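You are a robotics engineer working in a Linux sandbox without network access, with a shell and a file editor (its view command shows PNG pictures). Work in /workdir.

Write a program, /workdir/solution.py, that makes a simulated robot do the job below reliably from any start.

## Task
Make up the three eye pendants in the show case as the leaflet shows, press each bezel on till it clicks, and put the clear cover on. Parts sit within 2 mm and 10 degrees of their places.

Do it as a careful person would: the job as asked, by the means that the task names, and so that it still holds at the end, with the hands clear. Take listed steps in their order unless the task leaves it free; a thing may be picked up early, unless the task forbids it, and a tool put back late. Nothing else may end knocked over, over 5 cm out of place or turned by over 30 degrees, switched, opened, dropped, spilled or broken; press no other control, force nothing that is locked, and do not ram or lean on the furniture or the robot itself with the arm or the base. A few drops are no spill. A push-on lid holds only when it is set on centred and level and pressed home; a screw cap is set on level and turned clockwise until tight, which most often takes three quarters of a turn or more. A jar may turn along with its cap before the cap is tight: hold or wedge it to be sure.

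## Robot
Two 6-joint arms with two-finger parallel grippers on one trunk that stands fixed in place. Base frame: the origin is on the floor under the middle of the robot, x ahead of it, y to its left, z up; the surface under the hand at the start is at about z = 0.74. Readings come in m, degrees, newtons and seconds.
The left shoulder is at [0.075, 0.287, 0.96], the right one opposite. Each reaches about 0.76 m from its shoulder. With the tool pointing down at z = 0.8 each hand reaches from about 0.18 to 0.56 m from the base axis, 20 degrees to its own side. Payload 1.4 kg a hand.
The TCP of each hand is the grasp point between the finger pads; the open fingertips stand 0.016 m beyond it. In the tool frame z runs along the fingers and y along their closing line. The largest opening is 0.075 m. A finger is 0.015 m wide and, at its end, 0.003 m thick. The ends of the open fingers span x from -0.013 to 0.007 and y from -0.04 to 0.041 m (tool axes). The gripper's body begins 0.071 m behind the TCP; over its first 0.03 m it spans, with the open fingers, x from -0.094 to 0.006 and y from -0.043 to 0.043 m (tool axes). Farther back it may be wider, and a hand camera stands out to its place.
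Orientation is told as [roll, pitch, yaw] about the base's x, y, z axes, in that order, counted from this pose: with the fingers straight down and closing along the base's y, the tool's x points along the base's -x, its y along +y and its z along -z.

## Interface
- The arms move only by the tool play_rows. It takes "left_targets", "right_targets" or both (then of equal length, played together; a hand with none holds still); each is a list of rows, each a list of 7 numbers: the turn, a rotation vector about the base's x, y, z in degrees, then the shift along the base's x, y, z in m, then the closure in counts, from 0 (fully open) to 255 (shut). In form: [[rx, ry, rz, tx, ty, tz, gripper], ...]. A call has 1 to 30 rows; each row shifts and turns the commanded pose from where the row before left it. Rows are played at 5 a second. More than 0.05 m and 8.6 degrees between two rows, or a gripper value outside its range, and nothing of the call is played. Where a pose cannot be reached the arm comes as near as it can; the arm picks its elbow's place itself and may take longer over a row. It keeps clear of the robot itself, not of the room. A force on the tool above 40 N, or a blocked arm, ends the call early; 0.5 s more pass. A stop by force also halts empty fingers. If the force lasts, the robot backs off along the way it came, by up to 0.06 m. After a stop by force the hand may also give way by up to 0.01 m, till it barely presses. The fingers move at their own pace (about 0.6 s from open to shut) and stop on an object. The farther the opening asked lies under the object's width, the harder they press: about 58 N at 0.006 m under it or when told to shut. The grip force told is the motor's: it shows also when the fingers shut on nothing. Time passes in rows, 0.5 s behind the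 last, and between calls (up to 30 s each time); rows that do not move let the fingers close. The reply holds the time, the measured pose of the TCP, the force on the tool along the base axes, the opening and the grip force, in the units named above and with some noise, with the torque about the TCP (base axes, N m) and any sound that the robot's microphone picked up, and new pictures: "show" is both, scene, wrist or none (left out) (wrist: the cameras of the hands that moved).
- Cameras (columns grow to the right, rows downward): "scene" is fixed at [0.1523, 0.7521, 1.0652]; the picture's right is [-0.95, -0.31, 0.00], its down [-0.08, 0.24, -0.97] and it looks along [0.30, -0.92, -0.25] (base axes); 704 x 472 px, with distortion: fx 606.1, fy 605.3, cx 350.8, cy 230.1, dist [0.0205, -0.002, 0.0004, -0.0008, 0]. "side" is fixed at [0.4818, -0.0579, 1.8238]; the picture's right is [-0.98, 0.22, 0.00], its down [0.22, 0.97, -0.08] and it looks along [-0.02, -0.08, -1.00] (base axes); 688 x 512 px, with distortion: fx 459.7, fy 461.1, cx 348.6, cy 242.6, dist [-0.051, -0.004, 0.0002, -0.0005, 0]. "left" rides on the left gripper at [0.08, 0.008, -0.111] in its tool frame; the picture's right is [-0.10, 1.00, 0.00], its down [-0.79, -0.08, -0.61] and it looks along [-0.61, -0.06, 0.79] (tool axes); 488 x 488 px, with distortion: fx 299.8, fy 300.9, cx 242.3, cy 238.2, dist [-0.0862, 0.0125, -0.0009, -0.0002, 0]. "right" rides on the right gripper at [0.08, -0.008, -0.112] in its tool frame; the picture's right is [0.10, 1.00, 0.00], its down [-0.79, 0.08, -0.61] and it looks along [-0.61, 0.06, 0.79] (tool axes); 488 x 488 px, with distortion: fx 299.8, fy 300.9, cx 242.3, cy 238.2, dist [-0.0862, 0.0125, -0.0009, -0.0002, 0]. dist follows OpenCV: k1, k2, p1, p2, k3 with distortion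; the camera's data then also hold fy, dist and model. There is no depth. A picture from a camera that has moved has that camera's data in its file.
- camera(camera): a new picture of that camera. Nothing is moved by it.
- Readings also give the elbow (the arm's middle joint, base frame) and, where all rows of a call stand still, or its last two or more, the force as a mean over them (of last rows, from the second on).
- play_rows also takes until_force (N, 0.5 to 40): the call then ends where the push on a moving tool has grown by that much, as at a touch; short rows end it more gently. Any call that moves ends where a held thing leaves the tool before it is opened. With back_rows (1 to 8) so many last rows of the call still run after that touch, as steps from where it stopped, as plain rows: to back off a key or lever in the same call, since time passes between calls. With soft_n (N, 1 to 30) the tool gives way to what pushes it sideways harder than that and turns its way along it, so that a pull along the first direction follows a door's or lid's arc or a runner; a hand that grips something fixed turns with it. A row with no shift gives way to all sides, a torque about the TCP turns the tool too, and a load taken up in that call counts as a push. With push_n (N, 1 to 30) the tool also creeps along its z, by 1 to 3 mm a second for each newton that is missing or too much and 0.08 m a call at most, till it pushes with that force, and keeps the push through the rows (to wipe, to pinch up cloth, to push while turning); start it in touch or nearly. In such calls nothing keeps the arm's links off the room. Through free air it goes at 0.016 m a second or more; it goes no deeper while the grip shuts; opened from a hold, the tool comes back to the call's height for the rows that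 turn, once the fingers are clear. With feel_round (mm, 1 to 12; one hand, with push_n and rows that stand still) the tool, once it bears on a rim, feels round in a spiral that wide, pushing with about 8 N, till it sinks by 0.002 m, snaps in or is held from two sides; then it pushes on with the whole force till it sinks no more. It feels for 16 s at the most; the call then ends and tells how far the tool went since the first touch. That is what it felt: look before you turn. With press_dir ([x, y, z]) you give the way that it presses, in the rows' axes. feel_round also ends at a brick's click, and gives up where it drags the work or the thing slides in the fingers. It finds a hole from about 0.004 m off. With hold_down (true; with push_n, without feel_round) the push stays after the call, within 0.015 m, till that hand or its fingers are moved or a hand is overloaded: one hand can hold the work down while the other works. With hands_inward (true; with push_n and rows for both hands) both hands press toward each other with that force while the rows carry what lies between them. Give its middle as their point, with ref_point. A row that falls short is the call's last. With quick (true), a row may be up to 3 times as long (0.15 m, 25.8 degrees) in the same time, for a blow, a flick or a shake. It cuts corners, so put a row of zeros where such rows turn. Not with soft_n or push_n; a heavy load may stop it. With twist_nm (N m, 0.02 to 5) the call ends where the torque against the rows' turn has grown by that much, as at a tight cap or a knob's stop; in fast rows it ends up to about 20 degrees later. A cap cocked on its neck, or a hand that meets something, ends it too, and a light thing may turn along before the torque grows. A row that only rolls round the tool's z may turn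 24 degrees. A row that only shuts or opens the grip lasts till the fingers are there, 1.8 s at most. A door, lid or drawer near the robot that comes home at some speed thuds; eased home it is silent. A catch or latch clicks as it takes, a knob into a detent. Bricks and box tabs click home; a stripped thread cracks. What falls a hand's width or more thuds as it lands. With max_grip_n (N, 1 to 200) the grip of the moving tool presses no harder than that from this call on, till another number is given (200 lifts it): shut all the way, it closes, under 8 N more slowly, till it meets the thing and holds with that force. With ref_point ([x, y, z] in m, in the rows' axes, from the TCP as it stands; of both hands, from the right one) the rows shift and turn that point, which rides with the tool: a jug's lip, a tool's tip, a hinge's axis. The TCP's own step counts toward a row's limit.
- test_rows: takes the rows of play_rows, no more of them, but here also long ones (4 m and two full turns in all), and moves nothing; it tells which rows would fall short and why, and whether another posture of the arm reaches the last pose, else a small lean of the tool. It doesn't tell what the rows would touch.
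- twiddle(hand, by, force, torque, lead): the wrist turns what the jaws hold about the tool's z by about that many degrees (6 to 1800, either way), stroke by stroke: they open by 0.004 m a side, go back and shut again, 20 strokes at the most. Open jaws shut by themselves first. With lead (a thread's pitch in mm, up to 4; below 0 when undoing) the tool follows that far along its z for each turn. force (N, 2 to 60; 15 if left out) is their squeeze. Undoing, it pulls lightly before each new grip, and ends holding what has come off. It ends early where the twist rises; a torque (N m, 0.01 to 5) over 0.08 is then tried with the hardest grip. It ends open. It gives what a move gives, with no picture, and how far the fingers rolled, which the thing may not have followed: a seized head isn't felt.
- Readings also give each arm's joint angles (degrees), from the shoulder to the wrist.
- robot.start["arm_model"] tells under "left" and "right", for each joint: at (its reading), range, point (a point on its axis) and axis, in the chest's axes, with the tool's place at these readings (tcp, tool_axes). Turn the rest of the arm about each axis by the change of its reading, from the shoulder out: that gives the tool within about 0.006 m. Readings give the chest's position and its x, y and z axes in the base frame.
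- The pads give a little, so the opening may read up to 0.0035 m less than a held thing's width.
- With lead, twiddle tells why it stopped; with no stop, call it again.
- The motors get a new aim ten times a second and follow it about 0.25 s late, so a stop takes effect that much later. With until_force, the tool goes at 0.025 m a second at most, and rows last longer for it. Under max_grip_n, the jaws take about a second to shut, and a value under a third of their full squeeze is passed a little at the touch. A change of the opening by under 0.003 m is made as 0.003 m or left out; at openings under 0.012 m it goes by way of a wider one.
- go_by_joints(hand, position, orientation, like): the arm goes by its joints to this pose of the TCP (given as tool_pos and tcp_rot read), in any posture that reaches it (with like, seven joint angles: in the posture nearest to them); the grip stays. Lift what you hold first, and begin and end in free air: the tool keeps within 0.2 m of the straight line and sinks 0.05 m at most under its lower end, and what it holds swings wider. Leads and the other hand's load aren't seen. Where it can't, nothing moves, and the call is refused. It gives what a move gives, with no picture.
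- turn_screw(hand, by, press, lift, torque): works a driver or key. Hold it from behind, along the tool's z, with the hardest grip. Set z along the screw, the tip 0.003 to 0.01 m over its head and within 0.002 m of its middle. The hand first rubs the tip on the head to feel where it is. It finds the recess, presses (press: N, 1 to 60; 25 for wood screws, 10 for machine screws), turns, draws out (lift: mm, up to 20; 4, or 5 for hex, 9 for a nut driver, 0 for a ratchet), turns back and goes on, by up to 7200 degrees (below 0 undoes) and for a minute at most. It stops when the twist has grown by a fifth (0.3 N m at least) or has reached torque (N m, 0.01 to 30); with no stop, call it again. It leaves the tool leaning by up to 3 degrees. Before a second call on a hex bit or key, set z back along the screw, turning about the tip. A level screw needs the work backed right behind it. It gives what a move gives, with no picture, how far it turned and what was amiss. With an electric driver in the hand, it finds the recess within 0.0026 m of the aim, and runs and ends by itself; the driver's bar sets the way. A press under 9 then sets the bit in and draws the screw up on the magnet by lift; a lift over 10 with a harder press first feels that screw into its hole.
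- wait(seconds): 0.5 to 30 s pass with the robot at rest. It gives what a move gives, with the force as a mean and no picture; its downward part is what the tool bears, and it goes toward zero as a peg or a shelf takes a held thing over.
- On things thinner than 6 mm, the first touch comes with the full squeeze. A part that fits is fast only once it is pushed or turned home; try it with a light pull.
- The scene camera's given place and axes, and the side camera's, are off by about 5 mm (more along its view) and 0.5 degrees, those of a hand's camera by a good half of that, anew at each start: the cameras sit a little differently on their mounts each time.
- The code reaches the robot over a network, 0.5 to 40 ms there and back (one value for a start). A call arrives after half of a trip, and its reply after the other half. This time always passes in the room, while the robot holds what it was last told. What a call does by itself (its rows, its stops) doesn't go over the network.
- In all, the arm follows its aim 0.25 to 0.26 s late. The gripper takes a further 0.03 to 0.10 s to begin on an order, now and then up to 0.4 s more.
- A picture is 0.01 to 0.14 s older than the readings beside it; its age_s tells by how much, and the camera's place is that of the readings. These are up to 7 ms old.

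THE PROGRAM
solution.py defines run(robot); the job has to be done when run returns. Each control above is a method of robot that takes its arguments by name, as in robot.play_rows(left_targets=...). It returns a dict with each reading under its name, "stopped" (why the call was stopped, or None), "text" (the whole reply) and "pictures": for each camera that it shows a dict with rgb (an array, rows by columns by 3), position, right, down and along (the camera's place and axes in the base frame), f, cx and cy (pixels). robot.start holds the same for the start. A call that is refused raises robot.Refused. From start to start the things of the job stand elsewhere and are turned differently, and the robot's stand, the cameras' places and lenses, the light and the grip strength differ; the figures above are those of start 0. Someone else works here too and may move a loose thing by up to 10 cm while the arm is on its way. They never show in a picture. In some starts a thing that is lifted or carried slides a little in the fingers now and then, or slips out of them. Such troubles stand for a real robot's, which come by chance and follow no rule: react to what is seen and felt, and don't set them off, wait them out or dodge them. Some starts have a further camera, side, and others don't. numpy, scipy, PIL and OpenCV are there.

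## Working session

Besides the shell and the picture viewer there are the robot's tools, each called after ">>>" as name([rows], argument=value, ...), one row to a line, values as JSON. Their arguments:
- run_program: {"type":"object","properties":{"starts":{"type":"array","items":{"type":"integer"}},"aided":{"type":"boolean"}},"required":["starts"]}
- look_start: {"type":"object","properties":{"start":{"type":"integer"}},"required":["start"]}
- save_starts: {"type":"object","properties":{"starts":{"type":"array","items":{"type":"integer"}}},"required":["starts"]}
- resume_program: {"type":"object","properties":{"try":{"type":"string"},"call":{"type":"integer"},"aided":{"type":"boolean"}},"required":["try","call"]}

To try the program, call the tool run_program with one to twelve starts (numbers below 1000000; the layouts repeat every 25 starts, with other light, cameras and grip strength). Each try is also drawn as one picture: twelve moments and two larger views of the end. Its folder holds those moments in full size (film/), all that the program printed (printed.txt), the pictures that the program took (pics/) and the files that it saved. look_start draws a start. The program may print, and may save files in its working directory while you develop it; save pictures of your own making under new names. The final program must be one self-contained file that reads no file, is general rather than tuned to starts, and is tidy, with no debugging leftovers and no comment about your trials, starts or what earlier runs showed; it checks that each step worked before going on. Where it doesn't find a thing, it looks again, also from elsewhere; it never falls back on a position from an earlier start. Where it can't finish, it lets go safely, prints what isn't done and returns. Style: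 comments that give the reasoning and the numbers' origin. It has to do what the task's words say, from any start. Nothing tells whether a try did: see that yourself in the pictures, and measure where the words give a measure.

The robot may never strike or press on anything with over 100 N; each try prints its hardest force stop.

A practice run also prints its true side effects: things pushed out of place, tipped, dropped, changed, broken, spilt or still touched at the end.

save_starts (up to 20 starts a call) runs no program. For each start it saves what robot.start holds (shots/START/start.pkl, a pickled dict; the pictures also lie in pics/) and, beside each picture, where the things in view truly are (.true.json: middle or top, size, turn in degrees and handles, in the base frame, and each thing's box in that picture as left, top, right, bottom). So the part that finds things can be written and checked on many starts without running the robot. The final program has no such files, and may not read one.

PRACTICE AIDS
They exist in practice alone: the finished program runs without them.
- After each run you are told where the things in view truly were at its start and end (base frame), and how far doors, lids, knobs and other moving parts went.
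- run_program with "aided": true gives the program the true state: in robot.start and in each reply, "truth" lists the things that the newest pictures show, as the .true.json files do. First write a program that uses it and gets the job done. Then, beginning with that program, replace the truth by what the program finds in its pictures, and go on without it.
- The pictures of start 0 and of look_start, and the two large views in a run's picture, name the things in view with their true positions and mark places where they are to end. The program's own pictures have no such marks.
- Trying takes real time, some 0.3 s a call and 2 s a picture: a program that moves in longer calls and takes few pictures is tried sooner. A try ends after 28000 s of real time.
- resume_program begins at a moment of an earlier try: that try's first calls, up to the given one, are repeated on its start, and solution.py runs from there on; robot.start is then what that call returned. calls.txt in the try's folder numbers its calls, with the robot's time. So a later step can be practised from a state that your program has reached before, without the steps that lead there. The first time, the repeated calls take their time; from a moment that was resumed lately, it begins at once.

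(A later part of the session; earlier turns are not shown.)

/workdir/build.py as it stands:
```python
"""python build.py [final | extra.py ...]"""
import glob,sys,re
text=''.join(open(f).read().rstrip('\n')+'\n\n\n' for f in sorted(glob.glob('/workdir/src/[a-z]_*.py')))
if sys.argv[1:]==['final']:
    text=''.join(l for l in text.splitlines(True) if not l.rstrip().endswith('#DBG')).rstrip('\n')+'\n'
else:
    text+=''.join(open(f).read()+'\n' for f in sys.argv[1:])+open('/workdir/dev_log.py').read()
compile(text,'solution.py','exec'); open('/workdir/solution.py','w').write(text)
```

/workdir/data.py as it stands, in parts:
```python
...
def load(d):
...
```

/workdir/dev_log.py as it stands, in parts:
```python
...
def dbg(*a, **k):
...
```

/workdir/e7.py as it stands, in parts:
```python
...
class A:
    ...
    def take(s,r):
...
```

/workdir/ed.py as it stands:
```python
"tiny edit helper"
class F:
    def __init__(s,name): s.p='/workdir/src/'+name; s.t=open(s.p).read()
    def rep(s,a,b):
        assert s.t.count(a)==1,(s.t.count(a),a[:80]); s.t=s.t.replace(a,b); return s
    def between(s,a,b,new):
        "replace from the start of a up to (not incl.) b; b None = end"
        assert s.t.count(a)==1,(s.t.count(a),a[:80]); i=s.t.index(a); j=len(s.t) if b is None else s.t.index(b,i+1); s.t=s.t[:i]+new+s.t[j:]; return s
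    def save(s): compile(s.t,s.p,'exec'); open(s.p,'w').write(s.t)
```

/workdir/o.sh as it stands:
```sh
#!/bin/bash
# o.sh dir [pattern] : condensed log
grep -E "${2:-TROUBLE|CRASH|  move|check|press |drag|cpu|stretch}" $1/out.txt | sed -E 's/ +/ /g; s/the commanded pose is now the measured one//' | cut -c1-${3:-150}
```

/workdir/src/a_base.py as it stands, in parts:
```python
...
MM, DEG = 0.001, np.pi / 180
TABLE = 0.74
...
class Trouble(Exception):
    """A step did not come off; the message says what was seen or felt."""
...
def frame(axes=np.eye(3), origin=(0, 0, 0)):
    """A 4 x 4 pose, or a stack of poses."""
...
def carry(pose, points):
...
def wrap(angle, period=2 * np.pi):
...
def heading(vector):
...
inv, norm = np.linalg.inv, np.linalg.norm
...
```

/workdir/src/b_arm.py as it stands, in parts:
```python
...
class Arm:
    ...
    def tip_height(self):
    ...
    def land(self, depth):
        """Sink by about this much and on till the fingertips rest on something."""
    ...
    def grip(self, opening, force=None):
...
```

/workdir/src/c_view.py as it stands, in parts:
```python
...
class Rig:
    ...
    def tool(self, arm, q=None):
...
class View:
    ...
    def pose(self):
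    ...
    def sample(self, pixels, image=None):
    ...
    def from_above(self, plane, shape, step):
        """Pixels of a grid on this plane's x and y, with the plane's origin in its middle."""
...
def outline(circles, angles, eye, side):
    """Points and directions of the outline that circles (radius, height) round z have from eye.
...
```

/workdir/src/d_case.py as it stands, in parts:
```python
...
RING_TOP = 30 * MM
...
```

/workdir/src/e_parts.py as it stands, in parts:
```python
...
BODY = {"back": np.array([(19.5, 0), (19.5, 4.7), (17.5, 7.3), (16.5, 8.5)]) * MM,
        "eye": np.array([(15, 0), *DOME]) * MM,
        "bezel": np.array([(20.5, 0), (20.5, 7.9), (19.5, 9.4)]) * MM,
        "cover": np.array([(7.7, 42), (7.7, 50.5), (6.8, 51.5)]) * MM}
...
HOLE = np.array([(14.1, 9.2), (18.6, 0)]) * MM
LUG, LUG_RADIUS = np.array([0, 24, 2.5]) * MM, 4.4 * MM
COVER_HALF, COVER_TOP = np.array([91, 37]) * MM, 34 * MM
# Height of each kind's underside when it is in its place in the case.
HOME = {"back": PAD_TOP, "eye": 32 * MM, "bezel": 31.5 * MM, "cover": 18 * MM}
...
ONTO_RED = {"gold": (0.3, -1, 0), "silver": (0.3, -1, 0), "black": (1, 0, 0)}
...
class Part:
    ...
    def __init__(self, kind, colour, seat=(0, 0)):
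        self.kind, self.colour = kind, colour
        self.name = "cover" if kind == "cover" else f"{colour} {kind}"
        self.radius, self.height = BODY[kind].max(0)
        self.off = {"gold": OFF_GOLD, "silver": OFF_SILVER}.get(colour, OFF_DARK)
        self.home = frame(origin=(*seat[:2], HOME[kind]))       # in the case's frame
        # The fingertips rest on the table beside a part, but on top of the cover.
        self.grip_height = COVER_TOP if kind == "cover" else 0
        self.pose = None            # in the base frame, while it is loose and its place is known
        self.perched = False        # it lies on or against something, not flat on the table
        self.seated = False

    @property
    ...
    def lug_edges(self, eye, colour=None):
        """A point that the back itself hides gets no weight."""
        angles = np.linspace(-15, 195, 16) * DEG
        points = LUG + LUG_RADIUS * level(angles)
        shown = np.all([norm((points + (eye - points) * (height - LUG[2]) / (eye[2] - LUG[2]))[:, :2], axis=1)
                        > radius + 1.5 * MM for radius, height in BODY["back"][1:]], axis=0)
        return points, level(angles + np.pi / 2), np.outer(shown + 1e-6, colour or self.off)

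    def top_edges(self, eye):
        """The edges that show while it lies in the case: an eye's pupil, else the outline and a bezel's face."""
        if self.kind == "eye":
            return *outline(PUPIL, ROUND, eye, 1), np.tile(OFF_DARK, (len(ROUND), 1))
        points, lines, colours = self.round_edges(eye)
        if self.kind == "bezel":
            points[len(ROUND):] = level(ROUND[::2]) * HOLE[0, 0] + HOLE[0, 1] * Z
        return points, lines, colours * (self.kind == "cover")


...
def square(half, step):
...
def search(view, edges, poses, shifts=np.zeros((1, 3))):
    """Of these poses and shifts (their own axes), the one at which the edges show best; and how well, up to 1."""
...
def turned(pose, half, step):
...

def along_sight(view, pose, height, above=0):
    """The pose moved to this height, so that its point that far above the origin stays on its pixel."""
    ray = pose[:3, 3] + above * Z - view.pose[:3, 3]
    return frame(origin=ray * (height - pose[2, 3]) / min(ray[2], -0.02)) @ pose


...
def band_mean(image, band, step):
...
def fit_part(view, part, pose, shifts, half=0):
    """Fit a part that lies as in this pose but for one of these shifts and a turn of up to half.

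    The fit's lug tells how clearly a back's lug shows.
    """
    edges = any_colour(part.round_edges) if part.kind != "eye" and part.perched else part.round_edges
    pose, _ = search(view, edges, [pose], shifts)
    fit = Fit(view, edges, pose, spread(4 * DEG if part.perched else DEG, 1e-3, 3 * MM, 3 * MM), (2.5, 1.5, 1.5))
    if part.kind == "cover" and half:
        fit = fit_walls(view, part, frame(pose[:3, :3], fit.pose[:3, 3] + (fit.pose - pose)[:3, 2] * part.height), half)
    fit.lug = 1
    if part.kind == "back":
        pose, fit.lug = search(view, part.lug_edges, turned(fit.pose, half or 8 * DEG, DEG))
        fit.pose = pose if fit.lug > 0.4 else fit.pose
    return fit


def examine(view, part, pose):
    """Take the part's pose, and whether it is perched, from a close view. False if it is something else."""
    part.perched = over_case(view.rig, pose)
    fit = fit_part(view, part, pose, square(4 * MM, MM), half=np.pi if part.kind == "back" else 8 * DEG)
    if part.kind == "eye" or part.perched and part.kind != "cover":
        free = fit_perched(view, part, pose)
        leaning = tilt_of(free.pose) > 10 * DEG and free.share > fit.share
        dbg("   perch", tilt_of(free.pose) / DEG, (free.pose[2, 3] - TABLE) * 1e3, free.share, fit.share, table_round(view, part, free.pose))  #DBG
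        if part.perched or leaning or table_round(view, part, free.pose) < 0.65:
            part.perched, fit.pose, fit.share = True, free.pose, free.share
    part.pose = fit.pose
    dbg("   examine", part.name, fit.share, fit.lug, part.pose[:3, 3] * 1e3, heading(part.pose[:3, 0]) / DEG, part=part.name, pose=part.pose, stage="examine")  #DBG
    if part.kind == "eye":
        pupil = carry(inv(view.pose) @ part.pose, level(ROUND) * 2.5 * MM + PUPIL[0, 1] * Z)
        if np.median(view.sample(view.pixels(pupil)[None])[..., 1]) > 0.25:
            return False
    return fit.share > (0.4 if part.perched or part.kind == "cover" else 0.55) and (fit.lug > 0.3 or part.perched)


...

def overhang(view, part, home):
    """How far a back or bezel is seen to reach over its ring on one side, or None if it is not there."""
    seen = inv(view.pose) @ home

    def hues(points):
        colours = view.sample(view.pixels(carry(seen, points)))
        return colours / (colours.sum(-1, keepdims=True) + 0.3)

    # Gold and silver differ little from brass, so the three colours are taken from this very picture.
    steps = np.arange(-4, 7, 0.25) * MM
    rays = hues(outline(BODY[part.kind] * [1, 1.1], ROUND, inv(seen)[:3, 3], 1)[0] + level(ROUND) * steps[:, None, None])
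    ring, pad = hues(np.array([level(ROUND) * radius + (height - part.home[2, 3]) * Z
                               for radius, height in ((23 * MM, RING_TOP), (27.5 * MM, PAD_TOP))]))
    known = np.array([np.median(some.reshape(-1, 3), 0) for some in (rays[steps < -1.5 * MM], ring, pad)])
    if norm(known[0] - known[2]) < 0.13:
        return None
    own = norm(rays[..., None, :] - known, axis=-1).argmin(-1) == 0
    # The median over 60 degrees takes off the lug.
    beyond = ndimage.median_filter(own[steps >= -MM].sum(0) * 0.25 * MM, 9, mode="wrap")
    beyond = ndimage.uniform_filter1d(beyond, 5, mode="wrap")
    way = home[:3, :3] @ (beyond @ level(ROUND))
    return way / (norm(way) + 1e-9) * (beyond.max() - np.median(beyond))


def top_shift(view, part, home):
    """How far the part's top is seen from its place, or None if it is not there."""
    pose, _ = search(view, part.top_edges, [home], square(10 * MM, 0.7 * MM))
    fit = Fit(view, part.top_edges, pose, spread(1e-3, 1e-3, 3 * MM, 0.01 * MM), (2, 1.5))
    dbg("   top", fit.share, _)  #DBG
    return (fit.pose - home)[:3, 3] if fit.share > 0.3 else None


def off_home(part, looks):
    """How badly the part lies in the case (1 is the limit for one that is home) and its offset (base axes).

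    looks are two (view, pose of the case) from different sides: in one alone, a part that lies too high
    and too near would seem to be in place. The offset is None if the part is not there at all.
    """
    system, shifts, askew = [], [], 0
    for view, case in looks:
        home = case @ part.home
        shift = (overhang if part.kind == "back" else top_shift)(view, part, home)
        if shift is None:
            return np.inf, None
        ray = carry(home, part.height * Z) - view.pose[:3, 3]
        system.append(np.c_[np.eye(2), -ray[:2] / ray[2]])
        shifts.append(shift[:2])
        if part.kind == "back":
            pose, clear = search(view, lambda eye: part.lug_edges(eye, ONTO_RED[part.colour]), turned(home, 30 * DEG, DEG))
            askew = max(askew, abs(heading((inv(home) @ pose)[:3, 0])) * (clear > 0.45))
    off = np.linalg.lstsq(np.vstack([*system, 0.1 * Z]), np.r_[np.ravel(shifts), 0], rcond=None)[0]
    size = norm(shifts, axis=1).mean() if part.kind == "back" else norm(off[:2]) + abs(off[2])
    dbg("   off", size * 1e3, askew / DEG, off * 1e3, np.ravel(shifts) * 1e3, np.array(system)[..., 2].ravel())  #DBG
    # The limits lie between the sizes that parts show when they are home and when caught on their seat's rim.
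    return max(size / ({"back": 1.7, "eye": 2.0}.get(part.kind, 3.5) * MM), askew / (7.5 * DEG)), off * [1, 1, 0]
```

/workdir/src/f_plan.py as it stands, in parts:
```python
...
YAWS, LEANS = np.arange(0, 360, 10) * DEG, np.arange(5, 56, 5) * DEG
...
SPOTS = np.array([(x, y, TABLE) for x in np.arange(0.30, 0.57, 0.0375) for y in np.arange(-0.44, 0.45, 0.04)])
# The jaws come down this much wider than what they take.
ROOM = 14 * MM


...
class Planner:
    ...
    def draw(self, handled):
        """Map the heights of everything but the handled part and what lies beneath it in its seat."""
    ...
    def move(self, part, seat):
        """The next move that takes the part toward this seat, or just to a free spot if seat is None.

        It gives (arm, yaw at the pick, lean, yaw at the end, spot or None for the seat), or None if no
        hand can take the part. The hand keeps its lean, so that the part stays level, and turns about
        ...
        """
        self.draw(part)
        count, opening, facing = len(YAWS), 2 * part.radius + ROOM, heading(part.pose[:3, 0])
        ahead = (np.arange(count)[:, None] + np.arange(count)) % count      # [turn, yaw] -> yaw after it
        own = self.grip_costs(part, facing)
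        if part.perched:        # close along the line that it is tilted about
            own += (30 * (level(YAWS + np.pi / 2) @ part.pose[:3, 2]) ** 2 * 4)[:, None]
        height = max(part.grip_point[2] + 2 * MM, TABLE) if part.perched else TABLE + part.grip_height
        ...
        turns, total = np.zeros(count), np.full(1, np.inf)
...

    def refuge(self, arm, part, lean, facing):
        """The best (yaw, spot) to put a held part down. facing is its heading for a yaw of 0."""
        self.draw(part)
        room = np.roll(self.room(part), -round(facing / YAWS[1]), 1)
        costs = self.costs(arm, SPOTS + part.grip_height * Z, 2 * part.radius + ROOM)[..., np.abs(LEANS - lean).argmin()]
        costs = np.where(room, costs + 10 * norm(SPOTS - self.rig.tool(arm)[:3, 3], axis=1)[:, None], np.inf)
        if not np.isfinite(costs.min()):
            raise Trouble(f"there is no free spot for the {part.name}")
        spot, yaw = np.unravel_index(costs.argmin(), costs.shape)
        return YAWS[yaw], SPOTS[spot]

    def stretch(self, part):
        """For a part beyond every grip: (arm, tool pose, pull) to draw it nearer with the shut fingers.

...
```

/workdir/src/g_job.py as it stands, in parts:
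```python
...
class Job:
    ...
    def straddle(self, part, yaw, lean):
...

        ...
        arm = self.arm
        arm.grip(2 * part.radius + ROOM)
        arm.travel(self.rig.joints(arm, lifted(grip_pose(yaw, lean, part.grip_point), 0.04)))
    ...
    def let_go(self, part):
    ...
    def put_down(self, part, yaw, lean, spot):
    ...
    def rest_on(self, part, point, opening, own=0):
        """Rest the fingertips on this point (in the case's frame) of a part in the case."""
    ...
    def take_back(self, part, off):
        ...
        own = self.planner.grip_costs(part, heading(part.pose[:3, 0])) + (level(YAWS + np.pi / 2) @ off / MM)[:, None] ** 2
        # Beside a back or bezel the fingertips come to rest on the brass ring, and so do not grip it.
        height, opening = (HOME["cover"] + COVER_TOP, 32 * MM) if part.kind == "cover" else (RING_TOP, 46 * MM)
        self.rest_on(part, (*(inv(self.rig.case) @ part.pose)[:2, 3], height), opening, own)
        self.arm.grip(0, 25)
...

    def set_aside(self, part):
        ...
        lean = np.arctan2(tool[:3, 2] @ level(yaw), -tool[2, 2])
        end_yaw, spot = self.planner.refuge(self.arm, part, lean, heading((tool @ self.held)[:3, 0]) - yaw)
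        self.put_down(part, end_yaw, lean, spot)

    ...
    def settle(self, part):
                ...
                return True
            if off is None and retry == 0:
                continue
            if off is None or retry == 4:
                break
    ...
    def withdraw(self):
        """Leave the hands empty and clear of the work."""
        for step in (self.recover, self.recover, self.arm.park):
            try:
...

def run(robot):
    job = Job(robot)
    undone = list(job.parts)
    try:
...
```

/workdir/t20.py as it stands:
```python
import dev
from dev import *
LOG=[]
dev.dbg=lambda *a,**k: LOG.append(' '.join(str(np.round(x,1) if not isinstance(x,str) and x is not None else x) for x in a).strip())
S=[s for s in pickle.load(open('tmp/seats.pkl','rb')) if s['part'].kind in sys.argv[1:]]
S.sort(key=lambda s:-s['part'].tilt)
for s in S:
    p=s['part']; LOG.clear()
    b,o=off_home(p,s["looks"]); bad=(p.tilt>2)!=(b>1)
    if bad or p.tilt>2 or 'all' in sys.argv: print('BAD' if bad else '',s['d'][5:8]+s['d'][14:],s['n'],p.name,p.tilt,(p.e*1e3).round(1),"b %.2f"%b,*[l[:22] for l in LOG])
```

```bash
cd /workdir; cat > t40.py <<'EOF'
from dev import *
S=pickle.load(open('tmp/lug.pkl','rb'))
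for a,b in zip(S,S[1:]):
    if b['stage']=='held' and a['stage']=='track': print(round(wrap(b['t']['yaw']-a['t']['yaw'],360),1),end=' ')
print()
for s in S:
    if s['stage']=='examine':
        ray=s['pose'][:3,3]-s['view'].pose[:3,3]; print('%.0f:%.0f'%(np.arctan2(-ray[2],norm(ray[:2]))/DEG,wrap(heading(s['pose'][:3,0])-s['t']['yaw']*DEG)/DEG),end=' ')
EOF
python t40.py; ./o.sh runs/023_start14 "TROUBLE|CRASH|  move|check|took|stretch" 130 | head -70
```

```text
0.0 1.0 0.0 0.0 1.0 0.0 0.0 0.0 0.0 1.0 0.0 1.0 0.0 0.0 0.0 0.0 -1.0 1.0 0.0 -1.0 0.0 0.0 4.0 -1.0 0.0 0.0 0.0 0.0 0.0 1.0 0.0 0.0 -1.0 0.0 0.0 0.0 0.0 0.0 
69:2 69:2 59:2 69:2 59:-2 69:-1 75:0 74:-2 73:-1 72:-2 64:-3 75:-1 65:-2 64:1 70:2 59:1 59:2 55:3 74:1 73:1 49:-0 69:2 43:-0 47:1 58:1 69:3 67:3 67:3 68:3 69:3 64:1 74:4 70:-0 69:2 73:-1 74:1 49:-0 45:-0 48:-0 69:-1 76:-1 73:1 60:-0 69:0 58 move gold back right 310.0 20.0 90.0 None 
104 check gold back 0.43 [ 0.86 0.09 -0. ]
107 stretch -20.0 45.0 60.0 22.11 [12.09 76.4 45.21 17.32 14.99 75.59]
118 move silver back right 50.0 45.0 340.0 [ 0.41 -0. 0.74] 
129 TROUBLE the silver back does not lie level in the jaws
139 move silver back right 50.0 20.0 290.0 [ 0.49 -0.12 0.74] 
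160 move silver back left 340.0 35.0 310.0 None 
190 check silver back 3.73 [-0.72 -0.22 0. ]
197 took 37.6
208 move silver back left 310.0 35.0 320.0 None 
238 check silver back 2.54 [-2.08 -0.9 0. ]
254 check silver back 1.61 [ 0.07 -0.54 0. ]
261 took 37.6
272 move silver back left 310.0 35.0 320.0 None 
297 check silver back 1.93 [-1.78 -0.59 0. ]
312 check silver back 1.57 [-0.18 -0.62 0. ]
318 took 37.6
330 move silver back left 310.0 35.0 320.0 None 
334 TROUBLE the silver back is not where it was
340 move silver back right 40.0 30.0 50.0 None 
362 check silver back 0.69 [0.16 0.04 0. ]
365 move black back right 280.0 5.0 70.0 [ 0.45 -0.16 0.74] 
385 move black back left 310.0 40.0 330.0 None 
420 check black back 3.2 [1.24 2.38 0. ]
434 check black back 3.2 [1.41 2.07 0. ]
447 check black back 2.8 [1.42 2.18 0. ]
455 took 37.2
456 TROUBLE there is no free spot for the black back
457 TROUBLE there is no free spot for the black back
458 TROUBLE there is no free spot for the black back
459 TROUBLE there is no free spot for the black back
460 TROUBLE there is no free spot for the black back
461 TROUBLE there is no free spot for the black back
461 CRASH Traceback (most recent call last):
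 if len(s.calls) > 750 or sum(1 for n in NOTES if n[1][:1] == ('TROUBLE',)) > 7: raise RuntimeError('dev cap')
```

```bash
cd /workdir; cat > tmp/p1.py <<'EOF'
import sys; sys.path.insert(0,'/workdir')
from ed import F
e=F('e_parts.py')
e.rep('''LUG, LUG_RADIUS = np.array([0, 24, 2.5]) * MM, 4.4 * MM
''','''# A back's lug is a ring of round wire.
LUG = np.array([0, 24, 0]) * MM
LUG_WIRE = np.array([(3.1 + 1.3 * np.cos(a), 1.8 + 1.3 * np.sin(a)) for a in np.linspace(-90, 90, 7) * DEG]) * MM
''')
e.between('''        angles = np.linspace(-15, 195, 16) * DEG
''','''    def top_edges''','''        points, lines = outline(LUG_WIRE, np.linspace(-15, 195, 16) * DEG, eye - LUG, 1)
        points = points + LUG
        rays = (eye - points) / (eye - points)[:, 2:]
        shown = np.all([norm((points + rays * (height - points[:, 2:]))[:, :2], axis=1) > radius + 1.5 * MM
                        for radius, height in BODY["back"][1:]], axis=0)
        return points, lines, np.outer(shown + 1e-6, colour or self.off)

''')
e.rep('''        self.perched = False        # it lies on or against something, not flat on the table
''','''        self.perched = False        # it lies on or against something, not flat on the table
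        self.vague = False          # it was seen at too flat an angle to tell how it is turned
''')
e.rep('''def along_sight(''','''def steep(view, pose):
    """Whether the view looks down on this pose enough to tell a lug's heading within some 3 degrees."""
    ray = pose[:3, 3] - view.pose[:3, 3]
    return -ray[2] > 0.9 * norm(ray[:2])


def along_sight(''')
e.rep('''        fit.pose = pose if fit.lug > 0.4 else fit.pose
''','''        if fit.lug > 0.4 and steep(view, pose) or half == np.pi:
            fit.pose = pose
''')
e.rep('''    part.pose = fit.pose
    dbg("   examine"''','''    part.pose, part.vague = fit.pose, part.kind == "back" and not (fit.lug > 0.4 and steep(view, fit.pose))
    dbg("   examine"''')
e.rep('''(fit.lug > 0.3 or part.perched)''','''(fit.lug > 0.25 or part.perched)''')
e.rep('''    """How far a back or bezel is seen to reach over its ring on one side, or None if it is not there."""''',
'''    """How far a back is seen to reach over its ring on one side, or None if it is not there."""''')
e.rep('''    # Gold and silver differ little from brass, so''','''    # Gold differs little from brass, so''')
e.rep('''def top_shift(''','''def floor_shift(view, part, home):
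    """How far the floor of a silver back is seen from its place, or None if it is not there.

    Its wall mirrors the brass ring, but the floor shows as an even disc with a sharp rim.
    """
    step, size = 0.35 * MM, 181
    image = view.sample(view.from_above(home @ frame(origin=(part.height - MM) * Z), (size, size), step))
    slopes = np.gradient(cv2.GaussianBlur(np.log(np.maximum(image, 0) + 0.15), None, 1), axis=(0, 1))
    edge = np.float32(np.tanh(norm(slopes, axis=(0, 3)) / 0.03))
    shifts = (np.indices((size, size)) - size // 2) * step
    match = (band_mean(edge, (14, 16), step) - band_mean(edge, (9, 13), step)) * (norm(shifts, axis=0) < 12 * MM)
    row, column = np.unravel_index(match.argmax(), match.shape)
    red, green, _ = image[row, column]
    return home[:3, :2] @ shifts[:, row, column] if match.max() > 0.15 and green > 0.6 * red else None


def askew(view, part, home):
    """Whether a back's lug shows better beside its ring's gap than in it."""
    def edges(eye):
        return part.lug_edges(eye, ONTO_RED[part.colour])

    inside, anywhere = [search(view, edges, turned(home, half * DEG, DEG), square(0.7 * MM, 0.7 * MM))[1]
                        for half in (7, 35)]
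    dbg("   lug", inside, anywhere)  #DBG
    return anywhere > max(inside + 0.04, 0.4)


def top_shift(''')
e.between('''    system, shifts, askew = [], [], 0
''',None,'''    measure = top_shift if part.kind != "back" else floor_shift if part.colour == "silver" else overhang
    system, shifts, turned_away = [], [], False
    for view, case in looks:
        home = case @ part.home
        shift = measure(view, part, home)
        if shift is None:
            return np.inf, None
        ray = carry(home, part.height * Z) - view.pose[:3, 3]
        system.append(np.c_[np.eye(2), -ray[:2] / ray[2]])
        shifts.append(shift[:2])
        turned_away |= part.kind == "back" and askew(view, part, home)
    off = np.linalg.lstsq(np.vstack([*system, 0.1 * Z]), np.r_[np.ravel(shifts), 0], rcond=None)[0]
    size = norm(shifts, axis=1).mean() if part.kind == "back" else norm(off[:2]) + abs(off[2])
    dbg("   off", size * 1e3, turned_away, off * 1e3, np.ravel(shifts) * 1e3, np.array(system)[..., 2].ravel())  #DBG
    return max(size / AT_HOME[part.kind], 2 * turned_away), off * [1, 1, 0]
''')
e.rep('''def overhang(''','''# These lie between the offsets that parts show when they are home and when caught on their seat's rim.
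# A bezel that lies a little off centres itself on the dome when it is pressed.
AT_HOME = {"back": 1.9 * MM, "eye": 2 * MM, "bezel": 6 * MM, "cover": 3.5 * MM}


def overhang(''')
e.save()

f=F('f_plan.py')
f.rep('''# The jaws come down this much wider than what they take.
ROOM = 14 * MM
''','')
f.rep('''count, opening, facing = len(YAWS), 2 * part.radius + ROOM, heading''','''count, opening, facing = len(YAWS), part.opening, heading''')
f.rep('''            if part.perched:
                total[:] = np.inf''','''            if part.perched or part.vague:
                total[:] = np.inf''')
f.between('''    def refuge(''','''    def stretch(''','''    def refuge(self, arm, part, lean, facing):
        """The best (yaw, lean, spot) to put down a part held at this lean. facing is its heading for a yaw of 0."""
        self.draw(part)
        room = np.roll(self.room(part), -round(facing / YAWS[1]), 1)
        costs = (self.costs(arm, SPOTS + part.grip_height * Z, part.opening) + ((LEANS - lean) / (2 * DEG)) ** 2
                 + np.where(room, 10 * norm(SPOTS - self.rig.tool(arm)[:3, 3], axis=1)[:, None], np.inf)[..., None])
        if not np.isfinite(costs.min()):
            raise Trouble(f"there is no free spot for the {part.name}")
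        spot, yaw, lean = np.unravel_index(costs.argmin(), costs.shape)
        return YAWS[yaw], LEANS[lean], SPOTS[spot]

''')
f.save()
e=F('e_parts.py')
e.rep('''        self.pose = None            #''','''        # The open jaws come down on an arc, so a tall knob needs more room than a flat part.
        self.opening = 2 * self.radius + (26 if kind == "cover" else 14) * MM
        self.pose = None            #''').save()

g=F('g_job.py')
g.rep('arm.grip(2 * part.radius + ROOM)','arm.grip(part.opening)')
g.rep('''        end_yaw, spot = self.planner.refuge(self.arm, part, lean, heading((tool @ self.held)[:3, 0]) - yaw)
        self.put_down(part, end_yaw, lean, spot)''','''        self.put_down(part, *self.planner.refuge(self.arm, part, lean, heading((tool @ self.held)[:3, 0]) - yaw))''')
g.between('''        # Beside a back or bezel the fingertips come''','''        self.rest_on(part, (*(inv''','''        # Beside a back the fingertips come to rest on the brass ring, and so do not grip it. Beside a
        # bezel they stop half way up its wall.
        height, opening = {"back": (RING_TOP, 46 * MM), "bezel": (RING_TOP + 8 * MM, part.opening),
                           "cover": (HOME["cover"] + COVER_TOP, part.opening)}[part.kind]
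''')
g.save()
EOF
python tmp/p1.py; grep -n "ROOM\|LUG_RADIUS" src/*.py; python t20.py back bezel eye cover
```

```text
Traceback (most recent call last):
numpy._core._exceptions._UFuncOutputCastingError: Cannot cast ufunc 'multiply' output from dtype('float64') to dtype('bool') with casting rule 'same_kind'

During handling of the above exception, another exception occurred:

Traceback (most recent call last):
  File "/workdir/t20.py", line 9, in <module>
    b,o=off_home(p,s["looks"]); bad=(p.tilt>2)!=(b>1)
        ~~~~~~~~^^^^^^^^^^^^^^
  File "/workdir/src/e_parts.py", line 367, in off_home
    dbg("   off", size * 1e3, turned_away, off * 1e3, np.ravel(shifts) * 1e3, np.array(system)[..., 2].ravel())  #DBG
    ~~~^^^^^^^^^^^^^^^^^^^^^^^^^^^^^^^^^^^^^^^^^^^^^^^^^^^^^^^^^^^^^^^^^^^^^^^^^^^^^^^^^^^^^^^^^^^^^^^^^^^^^^^^
  File "/workdir/t20.py", line 4, in <lambda>
    dev.dbg=lambda *a,**k: LOG.append(' '.join(str(np.round(x,1) if not isinstance(x,str) and x is not None else x) for x in a).strip())
                                      ~~~~~~~~^^^^^^^^^^^^^^^^^^^^^^^^^^^^^^^^^^^^^^^^^^^^^^^^^^^^^^^^^^^^^^^^^^^^^^^^^^^^^^^^^
  File "/workdir/t20.py", line 4, in <genexpr>
    dev.dbg=lambda *a,**k: LOG.append(' '.join(str(np.round(x,1) if not isinstance(x,str) and x is not None else x) for x in a).strip())
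                                                   ~~~~~~~~^^^^^
numpy._core._exceptions._UFuncOutputCastingError: Cannot cast ufunc 'multiply' output from dtype('float64') to dtype('bool') with casting rule 'same_kind'
```

```bash
cd /workdir; cat > tmp/p2.py <<'EOF'
import sys; sys.path.insert(0,'/workdir')
from ed import F
F('e_parts.py').rep('size * 1e3, turned_away, off','size * 1e3, int(turned_away), off').save()
g=F('g_job.py')
g.rep('''            if off is None and retry == 0:
                continue
''','''            if retry == 0 and (off is None or norm(off) < 1.5 * MM):
                continue        # a doubtful case gets a look from other sides first
''')
g.between('''        for step in (self.recover, self.recover, self.arm.park):''','''

def run(''','''        for step in (self.recover, self.recover, self.put_down_here, self.arm.park):
            try:
                if step == self.arm.park or self.in_hand:
                    step()
            except (Trouble, self.robot.Refused) as trouble:
                print(f"While clearing away, {trouble}.")

    def put_down_here(self):
        self.arm.land(self.arm.tip_height() - TABLE - self.in_hand.grip_height)
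        self.let_go(self.in_hand)
''')
g.save()
EOF
python tmp/p2.py;  python t20.py back bezel eye cover; python build.py; python mock.py 0 2>&1 | tail -3
```

```text
 01423 35 gold back 9 [ 4.  -0.9  2.8] b 2.82 lug 0.6 0.6 lug 0.4 0.6 off 5.4 1 [ 1.3 -4.9  
 0210 141 silver back 9 [-4.4  3.2  3.8] b 3.61 lug 0.5 0.6 lug 0.2 0.4 off 6.9 1 [3.9 4.4 1.2
 01423 149 blue eye 8 [-4.2  0.4  2. ] b 2.61 top 1.0 1.0 top 1.0 1.0 off 5.2 0 [0.8 4.  1.2
 0210 158 silver back 8 [-4.2  3.2  2.8] b 3.30 lug 0.5 0.6 lug 0.1 0.4 off 6.3 1 [3.5 4.3 0.9
 0210 174 silver back 8 [-3.2  3.   2.8] b 2.56 lug 0.5 0.6 lug 0.6 0.6 off 4.9 1 [ 4.3  2.7 -
 01423 134 blue eye 7 [-3.2  1.3  2. ] b 1.81 top 0.8 1.0 top 1.0 1.0 off 3.6 0 [0.8 2.  1.5
 01548 37 gold back 7 [-2.9  0.7  2.8] b 2.16 lug 0.5 0.6 lug 0.8 0.8 off 4.1 1 [0.1 3.2 2.5
 01548 97 black back 7 [-2.5 -0.2  2.8] b 2.07 lug 0.7 0.7 lug 0.7 0.7 off 3.9 0 [0.6 3.4 2.1
 01548 133 green eye 7 [0.3 2.9 2. ] b 1.95 top 1.0 1.0 top 1.0 1.0 off 3.9 0 [2.3 0.7 1.5
 02316 246 green eye 7 [-1.5  1.4  2. ] b 1.51 top 1.0 1.0 top 0.9 1.0 off 3.0 0 [0.1 1.5 1.5
 02316 372 orange eye 7 [1.6 1.8 2. ] b 1.98 top 1.0 1.0 top 1.0 1.0 off 4.0 0 [ 2.4 -0.2  
BAD 0219 406 black bezel 6 [ 0.4 -1.9  1.8] b 0.75 top 0.4 0.5 top 0.5 0.8 off 4.5 0 [-0.2  3.6 -
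 01912 160 black back 5 [-0.3  0.1  1.8] b 1.05 lug 0.8 0.8 lug 0.5 0.5 off 2.0 0 [-0.4  0.4  
 01912 308 orange eye 5 [-0.8  1.3  2. ] b 1.04 top 1.0 1.0 top 1.0 1.0 off 2.1 0 [ 0.6 -0.2  
BAD 01912 504 silver bezel 5 [3.5 0.3 1.8] b 0.95 top 0.6 0.9 top 0.8 0.9 off 5.7 0 [2.6 1.3 2.8
BAD 0210 466 black bezel 5 [-0.1  2.1  1.8] b 0.93 top 0.5 0.6 top 0.5 0.5 off 5.6 0 [-0.7 -2.  -
 02112 335 orange eye 5 [ 0.8 -1.   2. ] b 1.38 top 1.0 1.0 top 0.9 1.0 off 2.8 0 [ 1.5 -0.8  
 02314 420 black back 5 [1.  1.5 2.8] b 2.00 lug 0.3 0.7 lug 0.2 0.4 off 3.5 1 [1.2 2.4 2. 
 02314 434 black back 5 [1.  1.5 2.8] b 2.00 lug 0.2 0.8 lug 0.3 0.4 off 3.4 1 [1.4 2.1 1.7
 02314 447 black back 5 [1.  1.5 2.8] b 2.00 lug 0.3 0.5 lug 0.2 0.6 off 3.0 1 [1.3 2.3 1.8
BAD 02118 397 black bezel 0 [-0.3 -0.1  0.8] b 1.18 top 0.4 0.6 top 0.4 0.5 off 7.1 0 [-0.  -1.8 -
BAD 02118 416 black bezel 0 [-0.3  0.9  0.8] b 1.18 top 0.5 0.6 top 0.5 0.5 off 7.1 0 [ 0.1 -1.2 -
RuntimeError: dev cap

calls 423 rows 3139
```

```bash
cd /workdir; cat > tmp/p3.py <<'EOF'
import sys; sys.path.insert(0,'/workdir')
from ed import F
F('e_parts.py').rep('norm(off[:2]) + abs(off[2])','norm(off[:2]) + max(off[2], 0)').save()
EOF
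python tmp/p3.py;  python t20.py bezel eye cover | cut -c1-70; python t20.py eye all | grep " 0 \[" | sed -E 's/.* b ([0-9.]+).*/\1/' | sort -n | tail -5; python build.py
```

```text
 01423 149 blue eye 8 [-4.2  0.4  2. ] b 2.61 top 1.0 1.0 top 1.0 1.0 
 01423 134 blue eye 7 [-3.2  1.3  2. ] b 1.81 top 0.8 1.0 top 1.0 1.0 
 01548 133 green eye 7 [0.3 2.9 2. ] b 1.95 top 1.0 1.0 top 1.0 1.0 of
 02316 246 green eye 7 [-1.5  1.4  2. ] b 1.51 top 1.0 1.0 top 0.9 1.0
 02316 372 orange eye 7 [1.6 1.8 2. ] b 1.98 top 1.0 1.0 top 1.0 1.0 o
BAD 0219 406 black bezel 6 [ 0.4 -1.9  1.8] b 0.60 top 0.4 0.5 top 0.5
 01912 308 orange eye 5 [-0.8  1.3  2. ] b 1.04 top 1.0 1.0 top 1.0 1.
BAD 01912 504 silver bezel 5 [3.5 0.3 1.8] b 0.95 top 0.6 0.9 top 0.8 
BAD 0210 466 black bezel 5 [-0.1  2.1  1.8] b 0.36 top 0.5 0.6 top 0.5
 02112 335 orange eye 5 [ 0.8 -1.   2. ] b 1.38 top 1.0 1.0 top 0.9 1.
1.51
1.81
1.95
1.98
2.61
```

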